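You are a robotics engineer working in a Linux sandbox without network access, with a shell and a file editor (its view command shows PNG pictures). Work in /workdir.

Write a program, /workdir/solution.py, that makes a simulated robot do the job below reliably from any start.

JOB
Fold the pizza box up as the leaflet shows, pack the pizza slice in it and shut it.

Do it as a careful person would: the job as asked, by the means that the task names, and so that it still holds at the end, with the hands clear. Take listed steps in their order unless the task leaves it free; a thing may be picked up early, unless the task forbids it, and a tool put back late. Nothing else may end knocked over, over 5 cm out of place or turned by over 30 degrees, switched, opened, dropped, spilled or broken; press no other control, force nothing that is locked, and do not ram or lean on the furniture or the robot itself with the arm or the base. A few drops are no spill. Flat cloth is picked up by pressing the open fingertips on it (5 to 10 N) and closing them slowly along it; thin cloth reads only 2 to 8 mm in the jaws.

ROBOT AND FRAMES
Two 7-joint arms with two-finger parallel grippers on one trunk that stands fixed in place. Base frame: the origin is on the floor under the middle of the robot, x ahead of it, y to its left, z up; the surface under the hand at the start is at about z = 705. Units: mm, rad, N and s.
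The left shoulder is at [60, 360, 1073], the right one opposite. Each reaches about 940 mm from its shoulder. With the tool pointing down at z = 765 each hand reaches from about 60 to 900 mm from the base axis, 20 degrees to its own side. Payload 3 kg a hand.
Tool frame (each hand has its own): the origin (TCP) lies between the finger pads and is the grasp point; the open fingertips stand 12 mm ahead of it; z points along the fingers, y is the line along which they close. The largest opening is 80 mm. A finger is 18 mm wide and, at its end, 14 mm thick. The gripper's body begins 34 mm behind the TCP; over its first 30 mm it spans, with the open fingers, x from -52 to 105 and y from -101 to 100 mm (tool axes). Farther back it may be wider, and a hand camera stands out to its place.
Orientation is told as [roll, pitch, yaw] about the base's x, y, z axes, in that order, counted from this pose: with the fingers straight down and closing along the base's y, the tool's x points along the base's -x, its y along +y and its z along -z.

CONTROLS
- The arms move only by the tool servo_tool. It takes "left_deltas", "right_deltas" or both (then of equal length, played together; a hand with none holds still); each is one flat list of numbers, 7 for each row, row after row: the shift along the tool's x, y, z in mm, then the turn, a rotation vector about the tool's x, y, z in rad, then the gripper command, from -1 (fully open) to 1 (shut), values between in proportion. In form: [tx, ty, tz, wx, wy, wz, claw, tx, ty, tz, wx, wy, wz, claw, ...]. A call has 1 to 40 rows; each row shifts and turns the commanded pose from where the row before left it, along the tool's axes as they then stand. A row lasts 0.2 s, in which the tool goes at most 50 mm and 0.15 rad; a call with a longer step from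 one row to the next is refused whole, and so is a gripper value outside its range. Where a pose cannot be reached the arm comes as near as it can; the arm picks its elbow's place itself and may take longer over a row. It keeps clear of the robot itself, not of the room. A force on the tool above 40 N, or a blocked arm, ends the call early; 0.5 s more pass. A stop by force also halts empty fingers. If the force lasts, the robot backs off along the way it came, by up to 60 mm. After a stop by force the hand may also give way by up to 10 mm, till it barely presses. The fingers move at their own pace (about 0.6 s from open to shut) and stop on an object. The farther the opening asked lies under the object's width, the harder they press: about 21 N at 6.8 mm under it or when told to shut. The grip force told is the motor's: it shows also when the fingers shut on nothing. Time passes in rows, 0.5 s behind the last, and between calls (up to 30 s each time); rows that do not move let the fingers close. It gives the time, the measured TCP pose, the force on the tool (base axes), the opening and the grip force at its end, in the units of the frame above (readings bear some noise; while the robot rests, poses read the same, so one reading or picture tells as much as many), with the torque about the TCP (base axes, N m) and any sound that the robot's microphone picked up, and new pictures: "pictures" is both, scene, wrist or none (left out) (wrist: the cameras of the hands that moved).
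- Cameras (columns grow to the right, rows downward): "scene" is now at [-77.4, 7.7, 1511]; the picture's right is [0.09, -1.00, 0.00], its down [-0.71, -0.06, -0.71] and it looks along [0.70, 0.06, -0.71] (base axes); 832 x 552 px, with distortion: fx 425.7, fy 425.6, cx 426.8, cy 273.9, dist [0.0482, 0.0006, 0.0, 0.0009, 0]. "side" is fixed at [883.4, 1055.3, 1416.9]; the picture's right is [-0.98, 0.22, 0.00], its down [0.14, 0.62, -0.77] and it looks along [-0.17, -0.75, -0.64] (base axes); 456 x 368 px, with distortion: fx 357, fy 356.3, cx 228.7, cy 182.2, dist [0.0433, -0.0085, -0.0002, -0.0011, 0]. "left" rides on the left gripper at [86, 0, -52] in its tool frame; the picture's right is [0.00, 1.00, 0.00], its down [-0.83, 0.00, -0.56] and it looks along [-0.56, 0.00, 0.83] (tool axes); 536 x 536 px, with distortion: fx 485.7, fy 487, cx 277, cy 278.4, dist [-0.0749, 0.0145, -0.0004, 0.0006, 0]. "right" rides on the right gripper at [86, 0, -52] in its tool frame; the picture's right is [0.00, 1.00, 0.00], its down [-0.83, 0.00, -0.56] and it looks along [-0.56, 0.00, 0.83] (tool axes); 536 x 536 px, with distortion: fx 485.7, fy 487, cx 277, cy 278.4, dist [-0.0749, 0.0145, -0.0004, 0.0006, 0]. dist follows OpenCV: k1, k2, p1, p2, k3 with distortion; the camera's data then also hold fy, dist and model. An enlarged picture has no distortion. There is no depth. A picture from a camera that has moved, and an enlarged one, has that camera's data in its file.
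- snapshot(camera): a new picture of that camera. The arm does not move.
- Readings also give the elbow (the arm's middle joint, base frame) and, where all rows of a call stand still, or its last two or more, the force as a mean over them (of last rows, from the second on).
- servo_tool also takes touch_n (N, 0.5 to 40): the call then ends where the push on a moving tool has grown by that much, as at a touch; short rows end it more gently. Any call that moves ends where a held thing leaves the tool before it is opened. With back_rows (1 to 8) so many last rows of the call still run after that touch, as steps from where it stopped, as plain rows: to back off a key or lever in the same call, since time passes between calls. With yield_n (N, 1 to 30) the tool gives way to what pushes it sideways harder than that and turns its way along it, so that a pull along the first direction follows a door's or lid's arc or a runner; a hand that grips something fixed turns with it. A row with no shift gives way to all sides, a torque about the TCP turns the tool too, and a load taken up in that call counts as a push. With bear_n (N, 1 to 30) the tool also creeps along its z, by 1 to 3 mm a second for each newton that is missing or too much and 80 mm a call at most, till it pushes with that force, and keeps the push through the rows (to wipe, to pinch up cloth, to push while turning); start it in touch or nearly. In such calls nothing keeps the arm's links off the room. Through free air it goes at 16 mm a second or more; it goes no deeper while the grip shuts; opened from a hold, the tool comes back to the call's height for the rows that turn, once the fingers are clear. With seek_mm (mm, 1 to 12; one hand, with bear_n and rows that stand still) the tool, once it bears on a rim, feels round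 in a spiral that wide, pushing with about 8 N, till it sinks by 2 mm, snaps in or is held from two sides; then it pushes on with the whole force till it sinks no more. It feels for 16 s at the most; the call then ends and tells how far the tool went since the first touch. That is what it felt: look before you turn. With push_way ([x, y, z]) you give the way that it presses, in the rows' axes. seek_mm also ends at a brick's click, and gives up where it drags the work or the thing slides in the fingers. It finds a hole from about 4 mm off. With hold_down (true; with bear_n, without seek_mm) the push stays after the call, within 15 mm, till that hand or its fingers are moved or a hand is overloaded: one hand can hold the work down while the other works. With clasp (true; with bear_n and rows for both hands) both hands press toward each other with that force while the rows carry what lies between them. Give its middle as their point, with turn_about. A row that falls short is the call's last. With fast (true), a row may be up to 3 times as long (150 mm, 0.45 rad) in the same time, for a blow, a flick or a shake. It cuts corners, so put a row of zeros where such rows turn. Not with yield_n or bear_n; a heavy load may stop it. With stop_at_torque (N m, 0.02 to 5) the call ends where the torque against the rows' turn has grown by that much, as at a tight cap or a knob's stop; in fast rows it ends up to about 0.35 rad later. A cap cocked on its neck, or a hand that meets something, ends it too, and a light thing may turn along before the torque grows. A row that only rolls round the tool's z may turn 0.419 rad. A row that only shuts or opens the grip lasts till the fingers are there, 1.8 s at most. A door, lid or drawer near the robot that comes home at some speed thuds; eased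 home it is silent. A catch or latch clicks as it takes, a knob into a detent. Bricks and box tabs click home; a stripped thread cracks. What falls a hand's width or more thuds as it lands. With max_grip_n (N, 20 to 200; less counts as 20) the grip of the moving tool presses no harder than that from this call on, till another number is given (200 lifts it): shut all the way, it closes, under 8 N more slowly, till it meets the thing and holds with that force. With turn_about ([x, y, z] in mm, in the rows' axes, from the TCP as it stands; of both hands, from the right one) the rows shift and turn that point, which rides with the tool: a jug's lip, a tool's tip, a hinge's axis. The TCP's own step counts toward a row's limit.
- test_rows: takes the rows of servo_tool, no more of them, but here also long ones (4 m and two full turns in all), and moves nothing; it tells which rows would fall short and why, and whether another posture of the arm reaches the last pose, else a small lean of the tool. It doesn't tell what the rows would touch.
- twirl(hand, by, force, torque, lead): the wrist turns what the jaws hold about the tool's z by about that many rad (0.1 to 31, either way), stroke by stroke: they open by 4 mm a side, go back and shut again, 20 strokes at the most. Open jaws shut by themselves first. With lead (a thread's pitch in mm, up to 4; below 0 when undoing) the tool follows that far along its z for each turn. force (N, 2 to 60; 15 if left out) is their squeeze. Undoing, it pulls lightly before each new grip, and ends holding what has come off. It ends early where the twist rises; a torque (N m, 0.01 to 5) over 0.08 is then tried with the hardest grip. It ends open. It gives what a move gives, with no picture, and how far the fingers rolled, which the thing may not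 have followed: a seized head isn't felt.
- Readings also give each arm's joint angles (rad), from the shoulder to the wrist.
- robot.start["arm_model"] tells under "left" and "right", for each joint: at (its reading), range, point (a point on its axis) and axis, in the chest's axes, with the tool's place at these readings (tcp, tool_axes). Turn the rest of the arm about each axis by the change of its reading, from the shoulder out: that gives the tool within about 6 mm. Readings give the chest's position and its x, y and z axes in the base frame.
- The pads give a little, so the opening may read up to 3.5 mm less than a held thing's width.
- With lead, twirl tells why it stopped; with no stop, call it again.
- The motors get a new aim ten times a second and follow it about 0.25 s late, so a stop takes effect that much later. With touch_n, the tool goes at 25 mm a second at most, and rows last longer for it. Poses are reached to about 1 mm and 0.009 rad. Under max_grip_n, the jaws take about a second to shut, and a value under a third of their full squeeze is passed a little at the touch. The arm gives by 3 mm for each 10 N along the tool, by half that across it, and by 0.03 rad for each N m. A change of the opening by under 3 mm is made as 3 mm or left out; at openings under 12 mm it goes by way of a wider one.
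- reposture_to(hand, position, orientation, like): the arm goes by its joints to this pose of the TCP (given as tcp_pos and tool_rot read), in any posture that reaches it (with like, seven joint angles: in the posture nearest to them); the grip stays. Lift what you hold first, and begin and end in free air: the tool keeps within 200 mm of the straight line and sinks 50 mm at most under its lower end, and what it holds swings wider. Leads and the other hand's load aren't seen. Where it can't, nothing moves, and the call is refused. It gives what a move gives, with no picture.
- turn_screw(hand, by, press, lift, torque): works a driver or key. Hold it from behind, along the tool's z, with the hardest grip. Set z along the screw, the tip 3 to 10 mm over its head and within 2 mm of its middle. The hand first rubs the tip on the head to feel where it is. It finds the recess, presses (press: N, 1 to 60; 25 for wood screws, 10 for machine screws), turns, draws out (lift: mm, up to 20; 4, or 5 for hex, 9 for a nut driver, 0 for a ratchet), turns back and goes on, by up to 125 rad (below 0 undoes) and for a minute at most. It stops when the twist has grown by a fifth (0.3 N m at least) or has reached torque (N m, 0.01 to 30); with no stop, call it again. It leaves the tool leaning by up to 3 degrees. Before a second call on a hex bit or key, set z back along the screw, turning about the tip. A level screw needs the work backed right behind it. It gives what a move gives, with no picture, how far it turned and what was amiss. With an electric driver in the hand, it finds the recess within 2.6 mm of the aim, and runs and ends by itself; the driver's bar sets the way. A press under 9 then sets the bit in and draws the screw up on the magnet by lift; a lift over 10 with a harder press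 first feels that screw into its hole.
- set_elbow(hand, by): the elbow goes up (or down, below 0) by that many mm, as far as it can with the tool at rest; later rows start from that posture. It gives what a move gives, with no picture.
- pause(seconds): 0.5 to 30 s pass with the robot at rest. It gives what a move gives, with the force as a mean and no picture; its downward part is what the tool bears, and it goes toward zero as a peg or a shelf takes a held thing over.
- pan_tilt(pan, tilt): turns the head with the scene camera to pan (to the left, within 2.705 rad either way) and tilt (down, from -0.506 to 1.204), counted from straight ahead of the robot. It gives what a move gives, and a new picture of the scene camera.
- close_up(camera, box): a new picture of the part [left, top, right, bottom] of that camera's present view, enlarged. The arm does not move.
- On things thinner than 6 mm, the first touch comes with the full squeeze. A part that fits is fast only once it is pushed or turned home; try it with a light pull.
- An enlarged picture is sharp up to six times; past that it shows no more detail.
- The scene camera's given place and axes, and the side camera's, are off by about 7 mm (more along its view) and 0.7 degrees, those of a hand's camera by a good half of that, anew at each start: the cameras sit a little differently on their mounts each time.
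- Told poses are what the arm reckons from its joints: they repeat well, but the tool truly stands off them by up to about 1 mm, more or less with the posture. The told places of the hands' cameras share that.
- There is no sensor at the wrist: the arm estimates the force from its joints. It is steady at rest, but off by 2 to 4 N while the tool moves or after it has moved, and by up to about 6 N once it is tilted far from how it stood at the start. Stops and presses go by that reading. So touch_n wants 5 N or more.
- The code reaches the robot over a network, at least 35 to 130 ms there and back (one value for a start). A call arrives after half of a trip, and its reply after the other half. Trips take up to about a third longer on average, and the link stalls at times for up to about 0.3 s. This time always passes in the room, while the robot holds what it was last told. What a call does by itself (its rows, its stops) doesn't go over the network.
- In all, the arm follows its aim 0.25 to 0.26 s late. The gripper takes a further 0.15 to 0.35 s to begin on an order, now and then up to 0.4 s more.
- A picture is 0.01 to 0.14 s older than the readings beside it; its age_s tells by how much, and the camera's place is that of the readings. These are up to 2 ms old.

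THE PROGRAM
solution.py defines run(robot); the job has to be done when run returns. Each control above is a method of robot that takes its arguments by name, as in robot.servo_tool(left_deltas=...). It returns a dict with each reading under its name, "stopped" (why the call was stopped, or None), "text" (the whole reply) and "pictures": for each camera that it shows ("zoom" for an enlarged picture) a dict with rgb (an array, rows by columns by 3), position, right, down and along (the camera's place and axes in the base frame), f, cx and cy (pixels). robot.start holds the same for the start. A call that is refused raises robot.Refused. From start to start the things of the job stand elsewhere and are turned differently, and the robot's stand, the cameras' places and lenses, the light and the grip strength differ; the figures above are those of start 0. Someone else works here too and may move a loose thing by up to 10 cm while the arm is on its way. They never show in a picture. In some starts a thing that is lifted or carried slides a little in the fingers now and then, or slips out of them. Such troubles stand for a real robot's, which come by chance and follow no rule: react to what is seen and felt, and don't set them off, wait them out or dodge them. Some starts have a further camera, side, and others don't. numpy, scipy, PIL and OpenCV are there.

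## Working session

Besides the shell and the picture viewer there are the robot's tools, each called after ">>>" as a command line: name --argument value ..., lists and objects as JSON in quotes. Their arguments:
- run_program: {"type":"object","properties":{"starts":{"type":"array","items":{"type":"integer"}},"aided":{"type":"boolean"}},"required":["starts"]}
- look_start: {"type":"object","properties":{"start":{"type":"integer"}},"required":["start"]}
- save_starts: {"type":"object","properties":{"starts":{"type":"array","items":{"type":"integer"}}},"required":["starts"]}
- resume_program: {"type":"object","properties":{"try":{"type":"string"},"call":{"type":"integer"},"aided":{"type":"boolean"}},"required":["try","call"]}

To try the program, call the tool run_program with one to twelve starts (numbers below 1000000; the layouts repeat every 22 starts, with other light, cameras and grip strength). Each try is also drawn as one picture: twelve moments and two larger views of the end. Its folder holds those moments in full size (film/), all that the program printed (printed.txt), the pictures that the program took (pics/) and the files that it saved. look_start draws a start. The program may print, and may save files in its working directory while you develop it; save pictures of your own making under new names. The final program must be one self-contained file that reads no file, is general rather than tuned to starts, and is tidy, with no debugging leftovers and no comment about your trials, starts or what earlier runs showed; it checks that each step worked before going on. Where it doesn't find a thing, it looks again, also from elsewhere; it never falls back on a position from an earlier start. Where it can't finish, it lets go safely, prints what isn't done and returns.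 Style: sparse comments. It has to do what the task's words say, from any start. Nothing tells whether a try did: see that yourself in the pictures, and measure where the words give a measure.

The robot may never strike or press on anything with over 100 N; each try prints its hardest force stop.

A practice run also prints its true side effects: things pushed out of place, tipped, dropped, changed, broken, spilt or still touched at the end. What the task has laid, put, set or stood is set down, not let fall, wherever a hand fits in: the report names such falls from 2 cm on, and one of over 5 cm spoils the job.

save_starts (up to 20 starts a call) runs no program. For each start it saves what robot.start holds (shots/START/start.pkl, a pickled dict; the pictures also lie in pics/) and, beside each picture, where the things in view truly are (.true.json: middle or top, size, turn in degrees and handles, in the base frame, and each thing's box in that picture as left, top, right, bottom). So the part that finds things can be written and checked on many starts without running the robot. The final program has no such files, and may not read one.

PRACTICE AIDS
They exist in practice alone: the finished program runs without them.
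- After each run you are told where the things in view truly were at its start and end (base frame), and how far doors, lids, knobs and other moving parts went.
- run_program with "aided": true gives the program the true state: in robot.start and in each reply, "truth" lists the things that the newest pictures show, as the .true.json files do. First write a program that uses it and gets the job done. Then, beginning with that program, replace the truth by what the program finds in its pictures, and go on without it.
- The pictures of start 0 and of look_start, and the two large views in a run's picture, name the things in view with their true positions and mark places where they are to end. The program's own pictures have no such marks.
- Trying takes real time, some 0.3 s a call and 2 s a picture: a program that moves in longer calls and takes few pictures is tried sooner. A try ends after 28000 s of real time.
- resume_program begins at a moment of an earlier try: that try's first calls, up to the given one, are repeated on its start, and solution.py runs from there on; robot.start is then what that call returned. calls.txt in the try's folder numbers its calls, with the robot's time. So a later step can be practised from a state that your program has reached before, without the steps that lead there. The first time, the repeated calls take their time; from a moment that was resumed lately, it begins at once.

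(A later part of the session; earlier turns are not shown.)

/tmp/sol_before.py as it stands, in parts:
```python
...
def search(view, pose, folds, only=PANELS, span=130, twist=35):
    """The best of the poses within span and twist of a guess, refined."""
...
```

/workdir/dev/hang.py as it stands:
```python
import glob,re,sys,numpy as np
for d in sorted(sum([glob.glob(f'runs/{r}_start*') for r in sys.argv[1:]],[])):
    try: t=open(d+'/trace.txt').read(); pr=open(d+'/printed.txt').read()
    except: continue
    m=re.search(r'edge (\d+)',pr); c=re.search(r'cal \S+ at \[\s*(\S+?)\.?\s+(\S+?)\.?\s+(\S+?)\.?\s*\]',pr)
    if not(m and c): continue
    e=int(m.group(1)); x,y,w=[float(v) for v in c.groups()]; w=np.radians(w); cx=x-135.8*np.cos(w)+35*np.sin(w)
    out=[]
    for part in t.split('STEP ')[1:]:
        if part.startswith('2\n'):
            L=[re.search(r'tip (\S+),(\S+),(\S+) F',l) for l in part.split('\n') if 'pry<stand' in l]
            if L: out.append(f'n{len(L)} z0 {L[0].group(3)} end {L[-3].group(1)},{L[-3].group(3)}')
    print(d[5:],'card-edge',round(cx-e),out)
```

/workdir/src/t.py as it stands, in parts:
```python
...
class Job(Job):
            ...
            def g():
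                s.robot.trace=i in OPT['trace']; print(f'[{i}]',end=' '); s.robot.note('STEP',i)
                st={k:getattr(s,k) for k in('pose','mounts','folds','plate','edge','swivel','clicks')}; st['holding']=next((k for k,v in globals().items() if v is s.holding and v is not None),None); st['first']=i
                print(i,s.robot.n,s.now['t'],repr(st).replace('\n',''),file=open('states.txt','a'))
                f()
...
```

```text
truly, parts that move: pizza box left lid wing turns from 90 (shut) to 0 (open) degrees: 0 at the start, 0 to 0.1 on the way, 0.1 at the end; pizza box left back ear turns from 90 (shut) to 0 (open) degrees: 0 at the start, -27.8 to 148 on the way, 87.4 at the end; pizza box inner wall turns from 90 (shut) to 0 (open) degrees: -0 at the start, -3.6 to 98.4 on the way, 88.6 at the end; pizza box lid turns from 90 (shut) to 0 (open) degrees: 0 at the start, 0 to 1.5 on the way, 0 at the end; pizza box wall top turns from 90 (shut) to 0 (open) degrees: -0 at the start, -0.2 to 122.6 on the way, 90.7 at the end; pizza box back wall turns from 90 (shut) to 0 (open) degrees: -0 at the start, -2.1 to 1.1 on the way, -0 at the end; pizza box left side turns from 90 (shut) to 0 (open) degrees: -0 at the start, -0.2 to 148.4 on the way, 90.2 at the end; pizza box lid flap turns from 90 (shut) to 0 (open) degrees: 0 at the start, 0 to 0 on the way, 0 at the end
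[0] edge 434 plate [ 653. -139.] [656.0, -136.0, 714.0] [1] cal 0.1,2.4,0.4 at [540. 195.  -2.] W(-0.4,2.5,0.3) [2] near=34/36 (0.2,3.3,0.3 q0.9)  (-1.0,3.6,0.3 q0.9) [3] far=34/35 (0.7,2.4,0.3 q0.9)  (-0.6,2.7,0.3 q0.9) [4] [5] [6] [7] [8]  (-2.4,-0.2,0.4 q1.0) top=34/31 (-1.9,-1.0,0.4 q1.0)  (-1.6,-1.1,0.3 q0.9) [9] [10]  (-0.3,2.3,0.4 q1.0) W(-0.2,2.5,0.4)  (0.4,2.0,0.2 q1.0)  (1.4,4.6,0.4 q1.0) W(0.7,4.0,0.2) The box is folded, packed and shut.

start 216: the program ran to its end; ended at 548 s after 228 calls; force stops 0; side effects: slice box lid is still touched; picture: runs/075_start216/film.png
truly, at the start (base frame, mm): pizza box middle [705.0, 139.0, 706.0], turned 30.0 degrees; pizza slice middle [707.0, -225.0, 726.0], turned -79.0 degrees; pizza box inside top [704.0, 140.0, 708.0], turned 30.0 degrees; pizza plate middle [712.0, -224.0, 714.0], turned -79.0 degrees; pizza box left lid wing middle [521.0, 271.0, 706.0], turned to 0.0 degrees (shut 90.0, open 0.0); pizza box left back ear middle [564.0, 173.0, 706.0], turned to 0.0 degrees (shut 90.0, open 0.0); pizza box lid middle [605.0, 315.0, 706.0], turned to 0.0 degrees (shut 90.0, open 0.0); pizza box back wall middle [654.0, 229.0, 706.0], turned to -0.0 degrees (shut 90.0, open 0.0); pizza box lid flap middle [558.0, 396.0, 706.0], turned to 0.0 degrees (shut 90.0, open 0.0); pizza box left side middle [613.0, 86.0, 706.0], turned to -0.0 degrees (shut 90.0, open 0.0); pizza box left front ear middle [663.0, -1.0, 706.0], turned to -0.0 degrees (shut 90.0, open 0.0); pizza box inner wall middle [789.0, -8.0, 706.0], turned to -0.0 degrees (shut 90.0, open 0.0); pizza box right lid wing middle [685.0, 364.0, 706.0], turned to 0.0 degrees (shut 90.0, open 0.0); pizza box wall top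 middle [773.0, 20.0, 706.0], turned to -0.0 degrees (shut 90.0, open 0.0); pizza box front wall middle [757.0, 49.0, 706.0], turned to -0.0 degrees (shut 90.0, open 0.0); pizza box right back ear middle [748.0, 279.0, 706.0], turned to 0.0 degrees (shut 90.0, open 0.0)
truly, at the end (base frame, mm): pizza box middle [610.0, 67.0, 707.0], turned 5.0 degrees; pizza slice middle [707.0, -225.0, 726.0], turned -79.0 degrees; pizza box inside top [610.0, 68.0, 708.0], turned 5.0 degrees; pizza box back wall middle [601.0, 170.0, 706.0], turned to -0.0 degrees (shut 90.0, open 0.0); pizza box lid middle [593.0, 268.0, 706.0], turned to 0.0 degrees (shut 90.0, open 0.0); pizza box right back ear middle [651.0, 143.0, 736.0], turned to 87.0 degrees (shut 90.0, open 0.0); pizza box left back ear middle [557.0, 134.0, 736.0], turned to 87.4 degrees (shut 90.0, open 0.0); pizza box right lid wing middle [687.0, 279.0, 707.0], turned to 0.1 degrees (shut 90.0, open 0.0); pizza box left lid wing middle [499.0, 264.0, 707.0], turned to 0.1 degrees (shut 90.0, open 0.0); pizza box lid flap middle [585.0, 361.0, 707.0], turned to 0.0 degrees (shut 90.0, open 0.0); pizza box right side middle [687.0, 73.0, 736.0], turned to 89.2 degrees (shut 90.0, open 0.0); pizza box left side middle [533.0, 60.0, 736.0], turned to 89.2 degrees (shut 90.0, open 0.0); pizza box inner wall middle [616.0, 0.0, 737.0], turned to 92.6 degrees (shut 90.0, open 0.0); pizza box front wall middle [616.0, -8.0, 736.0], turned to 89.5 degrees (shut 90.0, open 0.0); pizza box wall top middle [616.0, -4.0, 766.0], turned to 86.7 degrees (shut 90.0, open 0.0); pizza box right front ear middle [663.0, 0.0, 736.0], turned to 89.6 degrees (shut 90.0, open 0.0)
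truly, parts that move: pizza box left lid wing turns from 90 (shut) to 0 (open) degrees: 0 at the start, 0 to 0.1 on the way, 0.1 at the end; pizza box left back ear turns from 90 (shut) to 0 (open) degrees: 0 at the start, -27.9 to 147.9 on the way, 87.4 at the end; pizza box lid turns from 90 (shut) to 0 (open) degrees: 0 at the start, 0 to 1.6 on the way, 0 at the end; pizza box back wall turns from 90 (shut) to 0 (open) degrees: -0 at the start, -2.3 to 0.7 on the way, -0 at the end; pizza box lid flap turns from 90 (shut) to 0 (open) degrees: 0 at the start, 0 to 0 on the way, 0 at the end; pizza box left side turns from 90 (shut) to 0 (open) degrees: -0 at the start, -0.4 to 148.4 on the way, 89.2 at the end; pizza box left front ear turns from 90 (shut) to 0 (open) degrees: -0 at the start, -27.8 to 144.9 on the way, 89.6 at the end; pizza box inner wall turns from 90 (shut) to 0 (open) degrees: -0 at the start, -0 to 129.2 on the way, 92.6 at the end
[0] edge 480 plate [ 707. -229.] [712.0, -224.0, 714.0] [1] cal 0.6,1.5,-0.1 at [585. 161.   1.] W(0.2,1.6,-0.2) [2] near=34/36 (0.3,1.6,0.2 q1.0)  (0.6,1.2,-0.1 q0.9) [3] far=34/35 (0.6,1.3,-0.6 q0.9)  (0.3,1.4,-0.2 q0.9) [4] [5] [6] [7] [8]  (-1.1,-1.0,0.2 q1.0) top=34/35 (-2.2,-1.4,-0.1 q1.0)  (-1.9,-0.0,-0.1 q0.9) [9] [10]  (0.9,1.7,-0.1 q1.0) W(0.5,1.3,-0.2)  (0.5,1.1,-0.2 q1.0)  (0.3,3.8,-0.0 q1.0) W(0.2,2.9,-0.2) The box is folded, packed and shut.

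start 218: the program ran to its end; ended at 510 s after 209 calls; force stops 0; side effects: slice box lid is still touched; picture: runs/075_start218/film.png
truly, at the start (base frame, mm): pizza box middle [629.0, 32.0, 706.0], turned -13.0 degrees; pizza slice middle [638.0, -280.0, 726.0], turned -95.0 degrees; pizza box inside top [630.0, 33.0, 708.0], turned -13.0 degrees; pizza box left back ear middle [548.0, 153.0, 706.0], turned to 0.0 degrees (shut 90.0, open 0.0); pizza box back wall middle [652.0, 133.0, 706.0], turned to -0.0 degrees (shut 90.0, open 0.0); pizza box left side middle [526.0, 55.0, 706.0], turned to -0.0 degrees (shut 90.0, open 0.0); pizza box left lid wing middle [583.0, 253.0, 706.0], turned to 0.0 degrees (shut 90.0, open 0.0); pizza box lid middle [674.0, 229.0, 706.0], turned to 0.0 degrees (shut 90.0, open 0.0); pizza box right back ear middle [755.0, 106.0, 706.0], turned to 0.0 degrees (shut 90.0, open 0.0); pizza box left front ear middle [504.0, -43.0, 706.0], turned to -0.0 degrees (shut 90.0, open 0.0); pizza box right side middle [733.0, 8.0, 706.0], turned to -0.0 degrees (shut 90.0, open 0.0); pizza box front wall middle [606.0, -69.0, 706.0], turned to -0.0 degrees (shut 90.0, open 0.0); pizza box right lid wing middle [767.0, 212.0, 706.0], turned to 0.0 degrees (shut 90.0, open 0.0); pizza box wall top middle [599.0, -102.0, 706.0], turned to -0.0 degrees (shut 90.0, open 0.0); pizza box lid flap middle [694.0, 320.0, 706.0], turned to 0.0 degrees (shut 90.0, open 0.0); pizza box right front ear middle [711.0, -89.0, 706.0], turned to -0.0 degrees (shut 90.0, open 0.0)
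truly, at the end (base frame, mm): pizza box middle [582.0, 82.0, 707.0], turned 5.0 degrees; pizza box inside top [582.0, 83.0, 708.0], turned 5.0 degrees; pizza box back wall middle [574.0, 185.0, 706.0], turned to -0.0 degrees (shut 90.0, open 0.0); pizza box lid middle [566.0, 283.0, 706.0], turned to 0.0 degrees (shut 90.0, open 0.0); pizza box right back ear middle [623.0, 157.0, 736.0], turned to 87.1 degrees (shut 90.0, open 0.0); pizza box left back ear middle [529.0, 150.0, 736.0], turned to 87.3 degrees (shut 90.0, open 0.0); pizza box right lid wing middle [660.0, 294.0, 707.0], turned to 0.1 degrees (shut 90.0, open 0.0); pizza box left lid wing middle [472.0, 279.0, 707.0], turned to 0.1 degrees (shut 90.0, open 0.0); pizza box lid flap middle [559.0, 377.0, 707.0], turned to 0.0 degrees (shut 90.0, open 0.0); pizza box left side middle [506.0, 76.0, 736.0], turned to 90.0 degrees (shut 90.0, open 0.0); pizza box inner wall middle [587.0, 15.0, 736.0], turned to 89.0 degrees (shut 90.0, open 0.0); pizza box front wall middle [588.0, 8.0, 736.0], turned to 89.5 degrees (shut 90.0, open 0.0); pizza box wall top middle [587.0, 11.0, 766.0], turned to 90.3 degrees (shut 90.0, open 0.0); pizza box leaflet middle [984.0, 374.0, 838.0], turned -83.0 degrees
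truly, parts that move: pizza box left back ear turns from 90 (shut) to 0 (open) degrees: 0 at the start, -33.7 to 147.6 on the way, 87.3 at the end; pizza box back wall turns from 90 (shut) to 0 (open) degrees: -0 at the start, -3.4 to 0.9 on the way, -0 at the end; pizza box left side turns from 90 (shut) to 0 (open) degrees: -0 at the start, -0 to 149.9 on the way, 90 at the end; pizza box left lid wing turns from 90 (shut) to 0 (open) degrees: 0 at the start, 0 to 0.1 on the way, 0.1 at the end; pizza box lid turns from 90 (shut) to 0 (open) degrees: 0 at the start, 0 to 2.4 on the way, 0 at the end; pizza box right back ear turns from 90 (shut) to 0 (open) degrees: 0 at the start, -27.7 to 147.5 on the way, 87.1 at the end; pizza box left front ear turns from 90 (shut) to 0 (open) degrees: -0 at the start, -33.3 to 145.4 on the way, 89.6 at the end; pizza box right side turns from 90 (shut) to 0 (open) degrees: -0 at the start, -0 to 148 on the way, 90 at the end
[0] edge 429 plate [ 637. -279.] None [1] cal -0.0,-0.1,0.0 at [559. 171.  -2.] W(-0.1,0.1,-0.0) [2] near=34/36 (-0.4,0.5,0.2 q1.0)  (-0.6,0.2,-0.1 q0.9) [3] far=34/35 (0.2,0.6,-0.6 q0.9)  (-0.2,0.0,0.0 q0.9) [4] [5] [6] [7] [8]  (-1.0,0.0,0.1 q1.0) top=34/32 (-1.3,-0.9,0.1 q1.0)  (-1.2,-1.0,-0.1 q0.9) [9] [10]  (-0.1,0.0,-0.1 q1.0) W(-0.1,0.1,-0.1)  (0.1,-0.0,-0.0 q1.0)  (-0.2,1.6,-0.1 q1.0) W(-0.3,0.8,-0.0) The box is folded, packed and shut.

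start 219: the program ran to its end; ended at 548 s after 237 calls; force stops 1, the hardest at 40 N; side effects: slice box lid is still touched; picture: runs/075_start219/film.png
truly, at the start (base frame, mm): pizza box middle [705.0, 131.0, 706.0], turned 3.0 degrees; pizza slice middle [718.0, -177.0, 726.0], turned -95.0 degrees; pizza box inside top [705.0, 133.0, 708.0], turned 3.0 degrees; pizza box left back ear middle [593.0, 226.0, 706.0], turned to 0.0 degrees (shut 90.0, open 0.0); pizza box left side middle [599.0, 126.0, 706.0], turned to -0.0 degrees (shut 90.0, open 0.0); pizza box left lid wing middle [599.0, 332.0, 706.0], turned to 0.0 degrees (shut 90.0, open 0.0); pizza box back wall middle [699.0, 235.0, 706.0], turned to -0.0 degrees (shut 90.0, open 0.0); pizza box lid middle [694.0, 333.0, 706.0], turned to 0.0 degrees (shut 90.0, open 0.0); pizza box left front ear middle [604.0, 26.0, 706.0], turned to -0.0 degrees (shut 90.0, open 0.0); pizza box front wall middle [711.0, 28.0, 706.0], turned to -0.0 degrees (shut 90.0, open 0.0); pizza box right back ear middle [805.0, 237.0, 706.0], turned to 0.0 degrees (shut 90.0, open 0.0); pizza box lid flap middle [688.0, 427.0, 706.0], turned to 0.0 degrees (shut 90.0, open 0.0); pizza box right lid wing middle [787.0, 342.0, 706.0], turned to 0.0 degrees (shut 90.0, open 0.0); pizza box right side middle [811.0, 137.0, 706.0], turned to -0.0 degrees (shut 90.0, open 0.0); pizza box wall top middle [712.0, -5.0, 706.0], turned to -0.0 degrees (shut 90.0, open 0.0); pizza box inner wall middle [714.0, -37.0, 706.0], turned to -0.0 degrees (shut 90.0, open 0.0)
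truly, at the end (base frame, mm): pizza box middle [612.0, 72.0, 707.0], turned 5.0 degrees; pizza slice middle [718.0, -177.0, 726.0], turned -95.0 degrees; pizza box inside top [612.0, 74.0, 708.0], turned 5.0 degrees; pizza box back wall middle [604.0, 175.0, 706.0], turned to -0.0 degrees (shut 90.0, open 0.0); pizza box lid middle [596.0, 274.0, 706.0], turned to 0.0 degrees (shut 90.0, open 0.0); pizza box left back ear middle [559.0, 140.0, 736.0], turned to 87.9 degrees (shut 90.0, open 0.0); pizza box right lid wing middle [689.0, 285.0, 707.0], turned to 0.2 degrees (shut 90.0, open 0.0); pizza box left lid wing middle [501.0, 269.0, 707.0], turned to 0.1 degrees (shut 90.0, open 0.0); pizza box lid flap middle [588.0, 367.0, 707.0], turned to 0.3 degrees (shut 90.0, open 0.0); pizza box left side middle [535.0, 66.0, 736.0], turned to 89.2 degrees (shut 90.0, open 0.0); pizza box inner wall middle [617.0, 5.0, 736.0], turned to 89.0 degrees (shut 90.0, open 0.0); pizza box wall top middle [618.0, 1.0, 766.0], turned to 90.3 degrees (shut 90.0, open 0.0); pizza box left front ear middle [570.0, -3.0, 736.0], turned to 89.6 degrees (shut 90.0, open 0.0); puzzle upright middle [711.0, 42.0, 458.0], turned 0.0 degrees; puzzle board middle [786.0, 205.0, 394.0], turned 0.0 degrees; pizza plate middle [722.0, -178.0, 714.0], turned -95.0 degrees
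truly, parts that move: pizza box left back ear turns from 90 (shut) to 0 (open) degrees: 0 at the start, -27.1 to 148.8 on the way, 87.9 at the end; pizza box left side turns from 90 (shut) to 0 (open) degrees: -0 at the start, -0.1 to 147.7 on the way, 89.2 at the end; pizza box left lid wing turns from 90 (shut) to 0 (open) degrees: 0 at the start, 0 to 0.1 on the way, 0.1 at the end; pizza box back wall turns from 90 (shut) to 0 (open) degrees: -0 at the start, -4 to 1.3 on the way, -0 at the end; pizza box lid turns from 90 (shut) to 0 (open) degrees: 0 at the start, 0 to 2.9 on the way, 0 at the end; pizza box left front ear turns from 90 (shut) to 0 (open) degrees: -0 at the start, -26.8 to 143.8 on the way, 89.6 at the end; pizza box front wall turns from 90 (shut) to 0 (open) degrees: -0 at the start, -4.4 to 90.4 on the way, 89.5 at the end; pizza box right back ear turns from 90 (shut) to 0 (open) degrees: 0 at the start, -29.7 to 146.8 on the way, 86.6 at the end
[0] edge 479 plate [ 721. -179.] [722.0, -178.0, 714.0] [1] cal -0.7,0.4,-0.6 at [582. 161.  -1.] W(-0.1,0.2,-0.6) [2] near=34/35 (-0.9,0.7,-0.3 q1.0)  (-0.3,1.6,-0.6 q1.0) [3] far=34/36 (-0.3,1.2,-1.1 q0.9)  (-0.4,0.7,-0.7 q0.9) [4] [5] [6] [7] [8]  (-1.9,-0.5,-0.4 q1.0) top=34/33 (-2.1,-1.2,-0.6 q1.0)  (-2.2,-2.7,-0.7 q0.9) [9]   stopped in row 14 (left hand): the force on the tool passed its limit at 40 N (the readings are from after the stop); the commanded pose is now the measured one
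 (-0.1,0.6,-0.5 q0.9) [9] [10]  (-1.4,1.1,-0.5 q1.0) W(-0.2,0.7,-0.6)  (-0.4,0.6,-0.6 q1.0)  (-2.4,2.0,-0.7 q1.0) W(-2.5,2.0,-0.8) The box is folded, packed and shut.

start 230: the program ran to its end; ended at 493 s after 202 calls; force stops 0; side effects: slice box lid is still touched; picture: runs/075_start230/film.png
truly, at the start (base frame, mm): pizza box middle [609.0, 229.0, 706.0], turned 5.0 degrees; pizza slice middle [569.0, -84.0, 726.0], turned -86.0 degrees; pizza box inside top [609.0, 230.0, 708.0], turned 5.0 degrees; pizza box left back ear middle [494.0, 318.0, 706.0], turned to 0.0 degrees (shut 90.0, open 0.0); pizza box left lid wing middle [496.0, 424.0, 706.0], turned to 0.0 degrees (shut 90.0, open 0.0); pizza box back wall middle [599.0, 332.0, 706.0], turned to -0.0 degrees (shut 90.0, open 0.0); pizza box left side middle [503.0, 219.0, 706.0], turned to -0.0 degrees (shut 90.0, open 0.0); pizza plate middle [573.0, -84.0, 714.0], turned -86.0 degrees; pizza box lid middle [590.0, 430.0, 706.0], turned to 0.0 degrees (shut 90.0, open 0.0); coffee mill crank middle [740.0, -437.0, 903.0], turned to 0.0 degrees (shut 0.0, open 360.0); coffee mill middle [740.0, -370.0, 788.0], turned -90.0 degrees; coffee mill drawer middle [718.0, -370.0, 737.0], slid to 0.0 (shut 0.0, open 75.0); pizza box lid flap middle [581.0, 523.0, 706.0], turned to 0.0 degrees (shut 90.0, open 0.0); pizza box left front ear middle [513.0, 119.0, 706.0], turned to -0.0 degrees (shut 90.0, open 0.0); pizza box inner wall middle [625.0, 60.0, 706.0], turned to -0.0 degrees (shut 90.0, open 0.0); pizza box right back ear middle [705.0, 338.0, 706.0], turned to 0.0 degrees (shut 90.0, open 0.0)
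truly, at the end (base frame, mm): pizza box middle [562.0, 136.0, 707.0], turned 5.0 degrees; pizza slice middle [569.0, -84.0, 726.0], turned -86.0 degrees; pizza box inside top [562.0, 138.0, 708.0], turned 5.0 degrees; pizza box back wall middle [553.0, 240.0, 706.0], turned to -0.0 degrees (shut 90.0, open 0.0); pizza box lid middle [545.0, 338.0, 706.0], turned to 0.0 degrees (shut 90.0, open 0.0); pizza box right lid wing middle [638.0, 349.0, 707.0], turned to 0.1 degrees (shut 90.0, open 0.0); pizza box left lid wing middle [450.0, 333.0, 707.0], turned to 0.1 degrees (shut 90.0, open 0.0); pizza box lid flap middle [536.0, 431.0, 707.0], turned to 0.0 degrees (shut 90.0, open 0.0); pizza box left side middle [486.0, 130.0, 736.0], turned to 89.9 degrees (shut 90.0, open 0.0); pizza box inner wall middle [568.0, 69.0, 736.0], turned to 89.0 degrees (shut 90.0, open 0.0); pizza box front wall middle [569.0, 62.0, 736.0], turned to 89.5 degrees (shut 90.0, open 0.0); pizza box wall top middle [568.0, 65.0, 766.0], turned to 90.3 degrees (shut 90.0, open 0.0); pizza box left front ear middle [521.0, 61.0, 736.0], turned to 89.6 degrees (shut 90.0, open 0.0); pizza plate middle [573.0, -84.0, 714.0], turned -86.0 degrees; upright tray middle [686.0, 90.0, 392.0], turned 0.0 degrees; pizza box leaflet middle [912.0, 578.0, 838.0], turned -90.0 degrees
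truly, parts that move: pizza box left back ear turns from 90 (shut) to 0 (open) degrees: 0 at the start, -28 to 148 on the way, 87.5 at the end; pizza box left lid wing turns from 90 (shut) to 0 (open) degrees: 0 at the start, 0 to 0.1 on the way, 0.1 at the end; pizza box back wall turns from 90 (shut) to 0 (open) degrees: -0 at the start, -2.7 to 1.1 on the way, -0 at the end; pizza box left side turns from 90 (shut) to 0 (open) degrees: -0 at the start, -0 to 148.5 on the way, 89.9 at the end; pizza box lid turns from 90 (shut) to 0 (open) degrees: 0 at the start, 0 to 1.9 on the way, 0 at the end; coffee mill crank turns from 0 (shut) to 360 (open) degrees: 0 at the start, 0 to 0 on the way, 0 at the end; coffee mill drawer slides from 0 (shut) to 75 (open) mm: 0 at the start, 0 to 0 on the way, 0 at the end; pizza box lid flap turns from 90 (shut) to 0 (open) degrees: 0 at the start, 0 to 0 on the way, 0 at the end
[0] edge 377 plate [572. -82.] [573.0, -84.0, 714.0] [1] cal 0.3,1.0,-0.1 at [530. 239.  -9.] W(-0.8,1.2,-0.3) [2] near=34/35 (-1.6,2.4,-0.2 q1.0)  (-1.4,3.4,-0.4 q1.0) [3] far=34/34 (-0.0,1.5,-0.7 q1.0)  (-0.8,0.9,-0.3 q0.9) [4] [5] [6] [7] [8]  (-1.3,0.2,0.0 q1.0) top=34/30 (-1.4,-0.7,-0.2 q1.0)  (-1.3,0.1,-0.3 q0.9) [9] [10]  (-1.2,1.2,-0.2 q1.0) W(-0.4,1.4,-0.2)  (-0.6,-0.0,-0.4 q1.0)  (-0.4,3.6,-0.2 q1.0) W(-1.3,2.4,-0.1) The box is folded, packed and shut.
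```

```bash
cd /workdir; src/mk; cat > dev/rolls.py <<'E'
import glob,re,sys
for d in sorted(glob.glob(f'runs/{sys.argv[1]}_start*')):
    t=open(d+'/trace.txt').read(); P=t.split('STEP ')
    s9=[p for p in P if p.startswith('9\n')]; before=t[:t.index('STEP 9\n')]
    last=lambda n,x: ([None]+re.findall(rf' {n}=(-?\d+)(?!/)\b',x))[-1]
    x=''.join(s9); g=lambda n:[int(v) for v in re.findall(rf' {n}=(-?\d+)\b(?!/)',x)] or [0]
    F=[max(abs(float(v)) for v in m) for m in re.findall(r' F (\S+),(\S+),(\S+) g',''.join(l+'\n' for l in x.split('\n') if 'bear' not in l))]
    print(d[5:],'tries',len(s9),'from',last('top',before),last('inner',before),'moves',x.count('roll_inner<g'),'seats',x.count('bear<seat'),'clicks',x.count('click'),'back',min(g('back')),'innermax',max(g('inner')),'topmax',max(g('top')),'F',max(F),'end',last('top',t),last('inner',t))
E
python3 dev/rolls.py 075; python3 dev/hang.py 075
```

```text
075_start10 tries 1 from 55 3 moves 18 seats 1 clicks 2 back 0 innermax 100 topmax 98 F 8.9 end 89 91
075_start13 tries 1 from 8 54 moves 17 seats 3 clicks 2 back 0 innermax 130 topmax 88 F 10.3 end 86 92
075_start168 tries 1 from 6 54 moves 18 seats 4 clicks 2 back 0 innermax 129 topmax 89 F 10.2 end 86 93
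075_start212 tries 1 from 60 4 moves 18 seats 1 clicks 2 back 0 innermax 100 topmax 97 F 10.7 end 90 90
075_start213 tries 1 from 7 54 moves 17 seats 3 clicks 2 back -3 innermax 132 topmax 89 F 11.2 end 86 92
075_start214 tries 1 from 61 3 moves 17 seats 1 clicks 2 back 0 innermax 98 topmax 97 F 9.4 end 90 90
075_start216 tries 1 from 10 50 moves 17 seats 3 clicks 2 back -2 innermax 129 topmax 89 F 11.7 end 87 92
075_start218 tries 1 from 60 4 moves 18 seats 1 clicks 2 back -2 innermax 104 topmax 97 F 11.3 end 89 90
075_start219 tries 2 from 59 5 moves 33 seats 1 clicks 2 back 0 innermax 106 topmax 97 F 8.3 end 90 90
075_start230 tries 1 from 60 0 moves 19 seats 1 clicks 2 back 0 innermax 105 topmax 98 F 9.5 end 90 90
075_start56 tries 1 from 60 3 moves 18 seats 1 clicks 2 back -2 innermax 108 topmax 97 F 12.3 end 89 90
075_start8 tries 1 from 60 5 moves 19 seats 1 clicks 2 back 0 innermax 103 topmax 97 F 9.5 end 89 90
075_start10 card-edge 5 ['n15 z0 -1.0 end -145.5,2.4']
075_start13 card-edge 16 ['n10 z0 1.5 end -147.0,1.7']
075_start168 card-edge 2 ['n17 z0 -0.5 end -145.2,2.4']
075_start212 card-edge 8 ['n20 z0 -1.1 end -142.0,2.2']
075_start213 card-edge 7 ['n17 z0 -1.6 end -145.9,2.2']
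075_start214 card-edge -31 ['n14 z0 -1.5 end -141.6,-2.2']
075_start216 card-edge -30 ['n15 z0 -1.5 end -140.8,-2.0']
075_start218 card-edge -7 ['n17 z0 -2.1 end -142.0,1.7']
075_start219 card-edge -33 ['n14 z0 -1.0 end -142.1,-1.2']
075_start230 card-edge 13 ['n12 z0 2.2 end -143.4,2.1']
075_start56 card-edge 0 ['n19 z0 -2.1 end -143.6,1.8']
075_start8 card-edge 16 ['n17 z0 -1.9 end -144.4,2.0']
```

```bash
cd /workdir; sed -n '/^STEP 8/,/^STEP 10/p' runs/075_start219/trace.txt | sed 's/ serv / /; s/roll_inner/ri/' | cut -c1-150 | grep -v "swing\|keep_el\|pry\|push" | head -32; python3 - <<'E'
import re
for s in (219,56,8,218):
    L=open(f'/workdir/runs/075_start{s}/log.txt').read().split('\n\n'); T=open(f'/workdir/runs/075_start{s}/trace.txt').read()
    n0=int(T.split('STEP 9\n')[1].split()[0]); out=[]
    for i in range(n0-32,n0+24):
        m=re.search(r'left_contact_force: \[(.*?)\]',L[i])
        if m and (i>=n0+10 or i%6==0): out.append(f'{i+1}:'+','.join(str(round(float(v))) for v in m.group(1).split(',')))
    print(s,n0,*out)
E
```

```text
STEP 8
127 336.9 bear<bear_down l tip -0.1,158.4,6.7 F -2.2,-2.1,21.0 g 79.6 0.0N @583.6,160.9,1.2 
129  snap view<view @583.6,160.9,1.2 
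  SEE  (-1.9,-0.5,-0.4 q1.0)
145  snap view<view @583.6,163.2,1.2 
  SEE top=34/33 (-2.1,-1.2,-0.6 q1.0)
152  snap view<view @584.0,163.2,1.3 
  SEE  (-2.2,-2.7,-0.7 q0.9)
154 401.0 pinch<raise_front r tip -0.3,-142.4,43.5 F 2.9,6.2,2.1 g 3.2 19.9N inner=10 top=67 @583.7,162.9,1.2 
155 402.2 pinch<raise_front r tip -0.4,-142.2,43.5 F 1.8,6.8,1.7 g 3.2 20.0N @583.7,162.9,1.2 
156 409.6 raise_front<g r tip 0.7,-57.5,101.3 F 0.7,-1.0,-0.2 g 2.9 17.1N inner=-2 top=30 front=85 near_front=89 far_front=89 near=86 @584.9,163.0,1.4
157 418.1 paus pause<raise_front @584.9,163.0,1.4 
158 420.4 raise_front<g r tip 0.4,-94.9,90.9 F 2.8,2.0,-0.5 g 2.9 21.4N inner=5 top=59 front=47 near_front=85 far_front=86 @584.3,163.0,1.3 
159 422.3 let_go<raise_front r tip 0.6,-95.4,131.2 F 2.7,3.0,-0.3 g 40.0 0.1N @584.3,163.0,1.3 
STEP 9
163 429.2 ri<g r tip 0.5,-147.6,72.9 F 1.7,1.7,-0.1 g 45.0 0.1N @584.3,163.1,1.2 
164 432.0 ri<g r tip 0.5,-105.2,56.2 F 1.4,0.8,1.3 g 45.0 0.1N top=77 front=52 @584.3,162.9,1.2 
165 433.6 ri<g r tip 0.1,-82.7,59.0 F 1.6,2.1,1.2 g 45.0 0.0N front=65 @584.4,163.0,1.4 
166 435.2 ri<g r tip 0.4,-62.0,61.5 F 1.8,-1.3,1.5 g 45.0 0.2N top=64 front=84 near_front=89 far_front=89 @584.4,163.0,1.4 
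167 436.6 ri<g r tip 0.5,-55.7,59.8 F 1.6,-0.9,-0.2 g 45.0 0.1N top=79 inner=9 front=86 near_front=91 far_front=91 @584.4,163.0,1.4 
168 437.8 ri<g r tip 0.3,-54.5,56.2 F 2.5,2.0,2.9 g 45.0 0.0N top=91 inner=12 near=90 @584.4,163.0,1.4 
169 439.2 ri<g r tip 0.1,-54.9,47.7 F 4.4,-1.3,4.9 g 41.8 0.1N top=97 inner=18 front=88 far=90 @584.4,163.0,1.4 
170 440.4 ri<g r tip 0.6,-55.3,40.9 F 2.7,1.3,5.4 g 38.9 0.0N inner=29 @584.4,163.0,1.4 
171 441.6 ri<g r tip 0.4,-56.9,34.1 F 2.4,2.6,4.6 g 36.0 1.4N inner=40 @584.4,163.0,1.4 
172 443.1 ri<g r tip 0.2,-59.0,29.3 F 3.5,3.1,0.0 g 31.0 1.2N inner=50 @584.4,163.0,1.4 
173 444.6 ri<g r tip 0.3,-59.9,27.3 F 2.2,2.5,4.4 g 30.2 0.2N inner=53 @584.4,163.0,1.4 
174 445.9 ri<g r tip 0.2,-61.1,24.6 F 2.9,3.4,3.6 g 27.4 1.2N inner=58 @584.4,163.0,1.4 
175 447.2 ri<g r tip 0.1,-62.9,22.9 F 1.7,4.1,2.7 g 24.8 1.1N inner=63 @584.4,163.0,1.4 
176 448.5 ri<g r tip 0.1,-62.8,22.9 F 4.0,8.3,1.1 g 22.3 7.6N @584.3,162.7,1.3 
177 449.9 ri<g r tip -0.3,-63.9,23.6 F 0.6,7.8,1.8 g 20.9 18.4N inner=71 top=92 @584.3,162.2,1.3 
178 452.1 ri<g r tip -0.2,-64.5,24.0 F 1.0,4.0,4.2 g 18.7 34.3N inner=79 top=86 @584.3,162.2,1.3 
179 456.7 ri<g r tip -0.1,-70.1,24.6 F 4.9,1.9,-1.0 g 9.4 43.4N inner=106 front=90 top=74 @584.3,161.2,1.3 !stopped in row 14 (left hand): the force o
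219 160 133:-2,-2,21 139:-2,-2,21 151:-2,3,21 157:-2,2,21 163:-2,2,23 169:-2,2,21 171:-2,2,21 172:-2,2,21 173:-1,2,21 174:-2,2,21 175:-2,2,21 176:-2,1,21 177:-2,1,21 178:-1,1,21 179:-1,2,4 180:-1,1,4 181:0,-1,-2 182:0,-1,-1 183:0,0,1 184:0,0,2
56 179 151:-3,-2,21 157:-4,-2,21 163:-1,0,23 169:-2,1,24 175:-1,0,23 181:-1,0,24 187:-1,0,23 190:-1,0,23 191:-1,0,23 192:-1,0,23 193:-2,-1,23 194:-3,-2,21 195:-3,-3,21 196:-3,-2,23 197:-2,-2,21 198:-3,-2,21 199:-4,-3,22 200:-5,-3,23 201:-5,-3,21 202:-4,-3,22 203:-5,-3,22
8 168 139:0,-2,22 145:0,-2,22 151:0,1,22 157:0,1,22 163:0,1,22 169:0,1,22 175:1,0,21 179:1,0,22 180:1,0,22 181:1,0,22 182:1,0,22 183:1,-1,22 184:1,-2,22 185:2,-2,21 186:2,-3,21 187:2,-4,22 188:2,-4,22 189:1,-2,23 190:0,-2,22 191:0,-2,21 192:0,-2,22
218 166 139:-2,0,22 145:-2,0,21 157:-2,2,22 163:-2,2,22 169:-2,3,21 175:-1,2,21 177:-2,2,22 178:-2,2,22 179:-2,2,22 180:-1,0,22 181:-1,-1,22 182:-1,0,22 183:0,-1,21 184:0,-2,21 185:0,-2,21 186:0,-2,23 187:-1,-2,21 188:-1,-2,22 189:-2,-2,22 190:-2,-2,21
```

```bash
cd /workdir; ls; cat src/mk; wc -l solution.py; cp solution.py /tmp/sol_before.py; src/mk; cmp solution.py /tmp/sol_before.py && echo same
```

```text
__pycache__
dev
pics
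runs
shots
solution.py
solution_070.py
src
src_049
src_050
src_053
src_061
src_063
src_065
src_066
src_069
start0
#!/bin/bash
cd /workdir/src; cat a_model.py b_vision.py c_rig.py d_job.py $(for x in "$@"; do echo $x.py; done) > ../solution.py; python3 -m py_compile ../solution.py
1231 solution.py
same
```

>>> run_program --starts '[232,233,234,235,236,237,238,239,240,241,242,243]'

```text
start 232: the program ran to its end; ended at 876 s after 379 calls; force stops 0; side effects: none; picture: runs/076_start232/film.png
truly, at the start (base frame, mm): pizza box middle [601.0, 223.0, 706.0], turned 26.0 degrees; pizza slice middle [560.0, -74.0, 726.0], turned -89.0 degrees; pizza box inside top [601.0, 225.0, 708.0], turned 26.0 degrees; pizza box left back ear middle [463.0, 268.0, 706.0], turned to 0.0 degrees (shut 90.0, open 0.0); pizza box left lid wing middle [428.0, 368.0, 706.0], turned to 0.0 degrees (shut 90.0, open 0.0); pizza box back wall middle [557.0, 317.0, 706.0], turned to -0.0 degrees (shut 90.0, open 0.0); pizza plate middle [565.0, -74.0, 714.0], turned -89.0 degrees; pizza box lid middle [514.0, 406.0, 706.0], turned to 0.0 degrees (shut 90.0, open 0.0); pizza box left side middle [506.0, 177.0, 706.0], turned to -0.0 degrees (shut 90.0, open 0.0); pizza box left front ear middle [549.0, 87.0, 706.0], turned to -0.0 degrees (shut 90.0, open 0.0); pizza box lid flap middle [474.0, 490.0, 706.0], turned to 0.0 degrees (shut 90.0, open 0.0); pizza box right lid wing middle [598.0, 449.0, 706.0], turned to 0.0 degrees (shut 90.0, open 0.0); pizza box right back ear middle [654.0, 359.0, 706.0], turned to 0.0 degrees (shut 90.0, open 0.0); pizza box inner wall middle [675.0, 71.0, 706.0], turned to -0.0 degrees (shut 90.0, open 0.0); pizza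 box wall top middle [660.0, 100.0, 706.0], turned to -0.0 degrees (shut 90.0, open 0.0); pizza box right side middle [697.0, 269.0, 706.0], turned to -0.0 degrees (shut 90.0, open 0.0)
truly, at the end (base frame, mm): pizza box middle [562.0, 135.0, 706.0], turned 5.0 degrees; pizza slice middle [561.0, 136.0, 724.0], turned -85.0 degrees; pizza box inside top [562.0, 137.0, 708.0], turned 5.0 degrees; pizza box wall top middle [568.0, 64.0, 765.0], turned to 90.5 degrees (shut 90.0, open 0.0); pizza plate middle [565.0, -74.0, 714.0], turned -89.0 degrees; pizza box front wall middle [569.0, 61.0, 736.0], turned to 89.5 degrees (shut 90.0, open 0.0); pizza box inner wall middle [568.0, 68.0, 736.0], turned to 88.8 degrees (shut 90.0, open 0.0); pizza box lid flap middle [568.0, 73.0, 738.0], turned to 86.7 degrees (shut 90.0, open 0.0); pizza box left front ear middle [521.0, 60.0, 736.0], turned to 89.6 degrees (shut 90.0, open 0.0); pizza box right front ear middle [616.0, 68.0, 736.0], turned to 89.6 degrees (shut 90.0, open 0.0); pizza box back wall middle [556.0, 210.0, 736.0], turned to 87.9 degrees (shut 90.0, open 0.0); pizza box left back ear middle [509.0, 202.0, 736.0], turned to 89.5 degrees (shut 90.0, open 0.0); pizza box right back ear middle [603.0, 210.0, 736.0], turned to 89.5 degrees (shut 90.0, open 0.0); pizza box lid middle [562.0, 142.0, 764.0], turned to 93.2 degrees (shut 90.0, open 0.0); pizza box right lid wing middle [632.0, 145.0, 742.0], turned to 93.8 degrees (shut 90.0, open 0.0); pizza box left lid wing middle [490.0, 133.0, 742.0], turned to 90.3 degrees (shut 90.0, open 0.0)
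truly, parts that move: pizza box left back ear turns from 90 (shut) to 0 (open) degrees: 0 at the start, -27.8 to 147.9 on the way, 89.5 at the end; pizza box left lid wing turns from 90 (shut) to 0 (open) degrees: 0 at the start, 0 to 158.9 on the way, 90.3 at the end; pizza box back wall turns from 90 (shut) to 0 (open) degrees: -0 at the start, -3 to 90.4 on the way, 87.9 at the end; pizza box lid turns from 90 (shut) to 0 (open) degrees: 0 at the start, -0.3 to 93.2 on the way, 93.2 at the end; pizza box left side turns from 90 (shut) to 0 (open) degrees: -0 at the start, -0 to 148.3 on the way, 89.6 at the end; pizza box left front ear turns from 90 (shut) to 0 (open) degrees: -0 at the start, -27.8 to 144.6 on the way, 89.6 at the end; pizza box lid flap turns from 90 (shut) to 0 (open) degrees: 0 at the start, 0 to 116.9 on the way, 86.7 at the end; pizza box right lid wing turns from 90 (shut) to 0 (open) degrees: 0 at the start, 0 to 158.4 on the way, 93.8 at the end
The box is folded, packed and shut.

start 233: the program ran to its end; ended at 879 s after 380 calls; force stops 1, the hardest at 40 N; side effects: none; picture: runs/076_start233/film.png
truly, at the start (base frame, mm): pizza box middle [589.0, 66.0, 706.0], turned 26.0 degrees; pizza slice middle [584.0, -278.0, 726.0], turned -76.0 degrees; pizza box inside top [588.0, 67.0, 708.0], turned 26.0 degrees; pizza box back wall middle [543.0, 159.0, 706.0], turned to -0.0 degrees (shut 90.0, open 0.0); pizza box lid middle [500.0, 247.0, 706.0], turned to 0.0 degrees (shut 90.0, open 0.0); pizza box left back ear middle [450.0, 109.0, 706.0], turned to 0.0 degrees (shut 90.0, open 0.0); pizza box left lid wing middle [414.0, 209.0, 706.0], turned to 0.0 degrees (shut 90.0, open 0.0);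 pizza box right lid wing middle [583.0, 292.0, 706.0], turned to 0.0 degrees (shut 90.0, open 0.0); pizza box right back ear middle [640.0, 202.0, 706.0], turned to 0.0 degrees (shut 90.0, open 0.0); pizza plate middle [588.0, -276.0, 714.0], turned -76.0 degrees; pizza box lid flap middle [458.0, 332.0, 706.0], turned to 0.0 degrees (shut 90.0, open 0.0); pizza box left side middle [494.0, 19.0, 706.0], turned to -0.0 degrees (shut 90.0, open 0.0); pizza box right side middle [684.0, 113.0, 706.0], turned to -0.0 degrees (shut 90.0, open 0.0); coffee mill crank middle [740.0, -637.0, 903.0], turned to 0.0 degrees (shut 0.0, open 360.0); pizza box front wall middle [635.0, -27.0, 706.0], turned to -0.0 degrees (shut 90.0, open 0.0); coffee mill middle [740.0, -570.0, 788.0], turned -90.0 degrees
truly, at the end (base frame, mm): pizza box middle [562.0, 74.0, 706.0], turned 6.0 degrees; pizza slice middle [562.0, 75.0, 724.0], turned -84.0 degrees; pizza box inside top [562.0, 75.0, 708.0], turned 6.0 degrees; pizza box wall top middle [569.0, 3.0, 765.0], turned to 90.9 degrees (shut 90.0, open 0.0); pizza box front wall middle [569.0, 0.0, 736.0], turned to 89.5 degrees (shut 90.0, open 0.0); pizza box inner wall middle [568.0, 7.0, 736.0], turned to 88.4 degrees (shut 90.0, open 0.0); pizza box right front ear middle [616.0, 8.0, 736.0], turned to 89.6 degrees (shut 90.0, open 0.0); pizza box lid flap middle [568.0, 11.0, 735.0], turned to 87.2 degrees (shut 90.0, open 0.0); pizza box left front ear middle [522.0, -1.0, 736.0], turned to 89.6 degrees (shut 90.0, open 0.0); pizza box back wall middle [554.0, 148.0, 736.0], turned to 89.3 degrees (shut 90.0, open 0.0); pizza box right back ear middle [602.0, 149.0, 736.0], turned to 89.6 degrees (shut 90.0, open 0.0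); pizza box lid middle [561.0, 79.0, 763.0], turned to 92.8 degrees (shut 90.0, open 0.0); pizza box left back ear middle [508.0, 139.0, 736.0], turned to 90.0 degrees (shut 90.0, open 0.0); pizza plate middle [588.0, -276.0, 714.0], turned -76.0 degrees; pizza box right lid wing middle [631.0, 84.0, 741.0], turned to 94.4 degrees (shut 90.0, open 0.0); pizza box left lid wing middle [491.0, 70.0, 741.0], turned to 92.5 degrees (shut 90.0, open 0.0)
truly, parts that move: pizza box back wall turns from 90 (shut) to 0 (open) degrees: -0 at the start, -2.8 to 90.4 on the way, 89.3 at the end; pizza box lid turns from 90 (shut) to 0 (open) degrees: 0 at the start, -0.8 to 92.8 on the way, 92.8 at the end; pizza box left back ear turns from 90 (shut) to 0 (open) degrees: 0 at the start, -27.8 to 147.3 on the way, 90 at the end; pizza box left lid wing turns from 90 (shut) to 0 (open) degrees: 0 at the start, 0 to 159.3 on the way, 92.5 at the end; pizza box right lid wing turns from 90 (shut) to 0 (open) degrees: 0 at the start, 0 to 159.3 on the way, 94.4 at the end; pizza box right back ear turns from 90 (shut) to 0 (open) degrees: 0 at the start, -28 to 146.8 on the way, 89.6 at the end; pizza box lid flap turns from 90 (shut) to 0 (open) degrees: 0 at the start, 0 to 117.1 on the way, 87.2 at the end; pizza box left side turns from 90 (shut) to 0 (open) degrees: -0 at the start, -0 to 148.2 on the way, 89.5 at the end
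  stopped in row 15 (right hand): the force on the tool passed its limit at 40 N (the readings are from after the stop); the commanded pose is now the measured one
The box is folded, packed and shut.

start 234: the program ran to its end; ended at 933 s after 432 calls; force stops 0; side effects: none; picture: runs/076_start234/film.png
truly, at the start (base frame, mm): pizza box middle [577.0, 104.0, 706.0], turned 28.0 degrees; pizza slice middle [599.0, -220.0, 726.0], turned -93.0 degrees; pizza box inside top [577.0, 105.0, 708.0], turned 28.0 degrees; pizza plate middle [604.0, -220.0, 714.0], turned -93.0 degrees; pizza box lid middle [484.0, 283.0, 706.0], turned to 0.0 degrees (shut 90.0, open 0.0); pizza box left lid wing middle [399.0, 242.0, 706.0], turned to 0.0 degrees (shut 90.0, open 0.0); pizza box back wall middle [529.0, 196.0, 706.0], turned to -0.0 degrees (shut 90.0, open 0.0); pizza box left back ear middle [437.0, 143.0, 706.0], turned to 0.0 degrees (shut 90.0, open 0.0); pizza box lid flap middle [440.0, 366.0, 706.0], turned to -0.0 degrees (shut 90.0, open 0.0); pizza box right lid wing middle [565.0, 330.0, 706.0], turned to 0.0 degrees (shut 90.0, open 0.0); pizza box inner wall middle [656.0, -46.0, 706.0], turned to -0.0 degrees (shut 90.0, open 0.0); pizza box right back ear middle [625.0, 242.0, 706.0], turned to 0.0 degrees (shut 90.0, open 0.0); pizza box left front ear middle [530.0, -34.0, 706.0], turned to -0.0 degrees (shut 90.0, open 0.0); pizza box wall top middle [641.0, -17.0, 706.0], turned to -0.0 degrees (shut 90.0, open 0.0); pizza box left side middle [483.0, 55.0, 706.0], turned to -0.0 degrees (shut 90.0, open 0.0); coffee mill crank middle [740.0, -587.0, 903.0], turned to 0.0 degrees (shut 0.0, open 360.0)
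truly, at the end (base frame, mm): pizza box middle [565.0, 74.0, 706.0], turned 5.0 degrees; pizza box inside top [565.0, 76.0, 708.0], turned 5.0 degrees; pizza box wall top middle [572.0, 4.0, 766.0], turned to 82.6 degrees (shut 90.0, open 0.0); pizza box front wall middle [572.0, 0.0, 736.0], turned to 89.6 degrees (shut 90.0, open 0.0); pizza box lid flap middle [571.0, 12.0, 741.0], turned to 87.9 degrees (shut 90.0, open 0.0); pizza box inner wall middle [571.0, 7.0, 737.0], turned to 96.7 degrees (shut 90.0, open 0.0); pizza box back wall middle [558.0, 149.0, 736.0], turned to 87.8 degrees (shut 90.0, open 0.0); pizza plate middle [604.0, -220.0, 714.0], turned -93.0 degrees; pizza box lid middle [564.0, 81.0, 766.0], turned to 91.9 degrees (shut 90.0, open 0.0); pizza box left back ear middle [511.0, 140.0, 736.0], turned to 89.5 degrees (shut 90.0, open 0.0); pizza box right lid wing middle [634.0, 85.0, 744.0], turned to 94.7 degrees (shut 90.0, open 0.0); pizza box left lid wing middle [493.0, 71.0, 744.0], turned to 90.4 degrees (shut 90.0, open 0.0); pizza box left side middle [488.0, 67.0, 736.0], turned to 89.4 degrees (shut 90.0, open 0.0); pizza box right side middle [641.0, 82.0, 736.0], turned to 89.4 degrees (shut 90.0, open 0.0)
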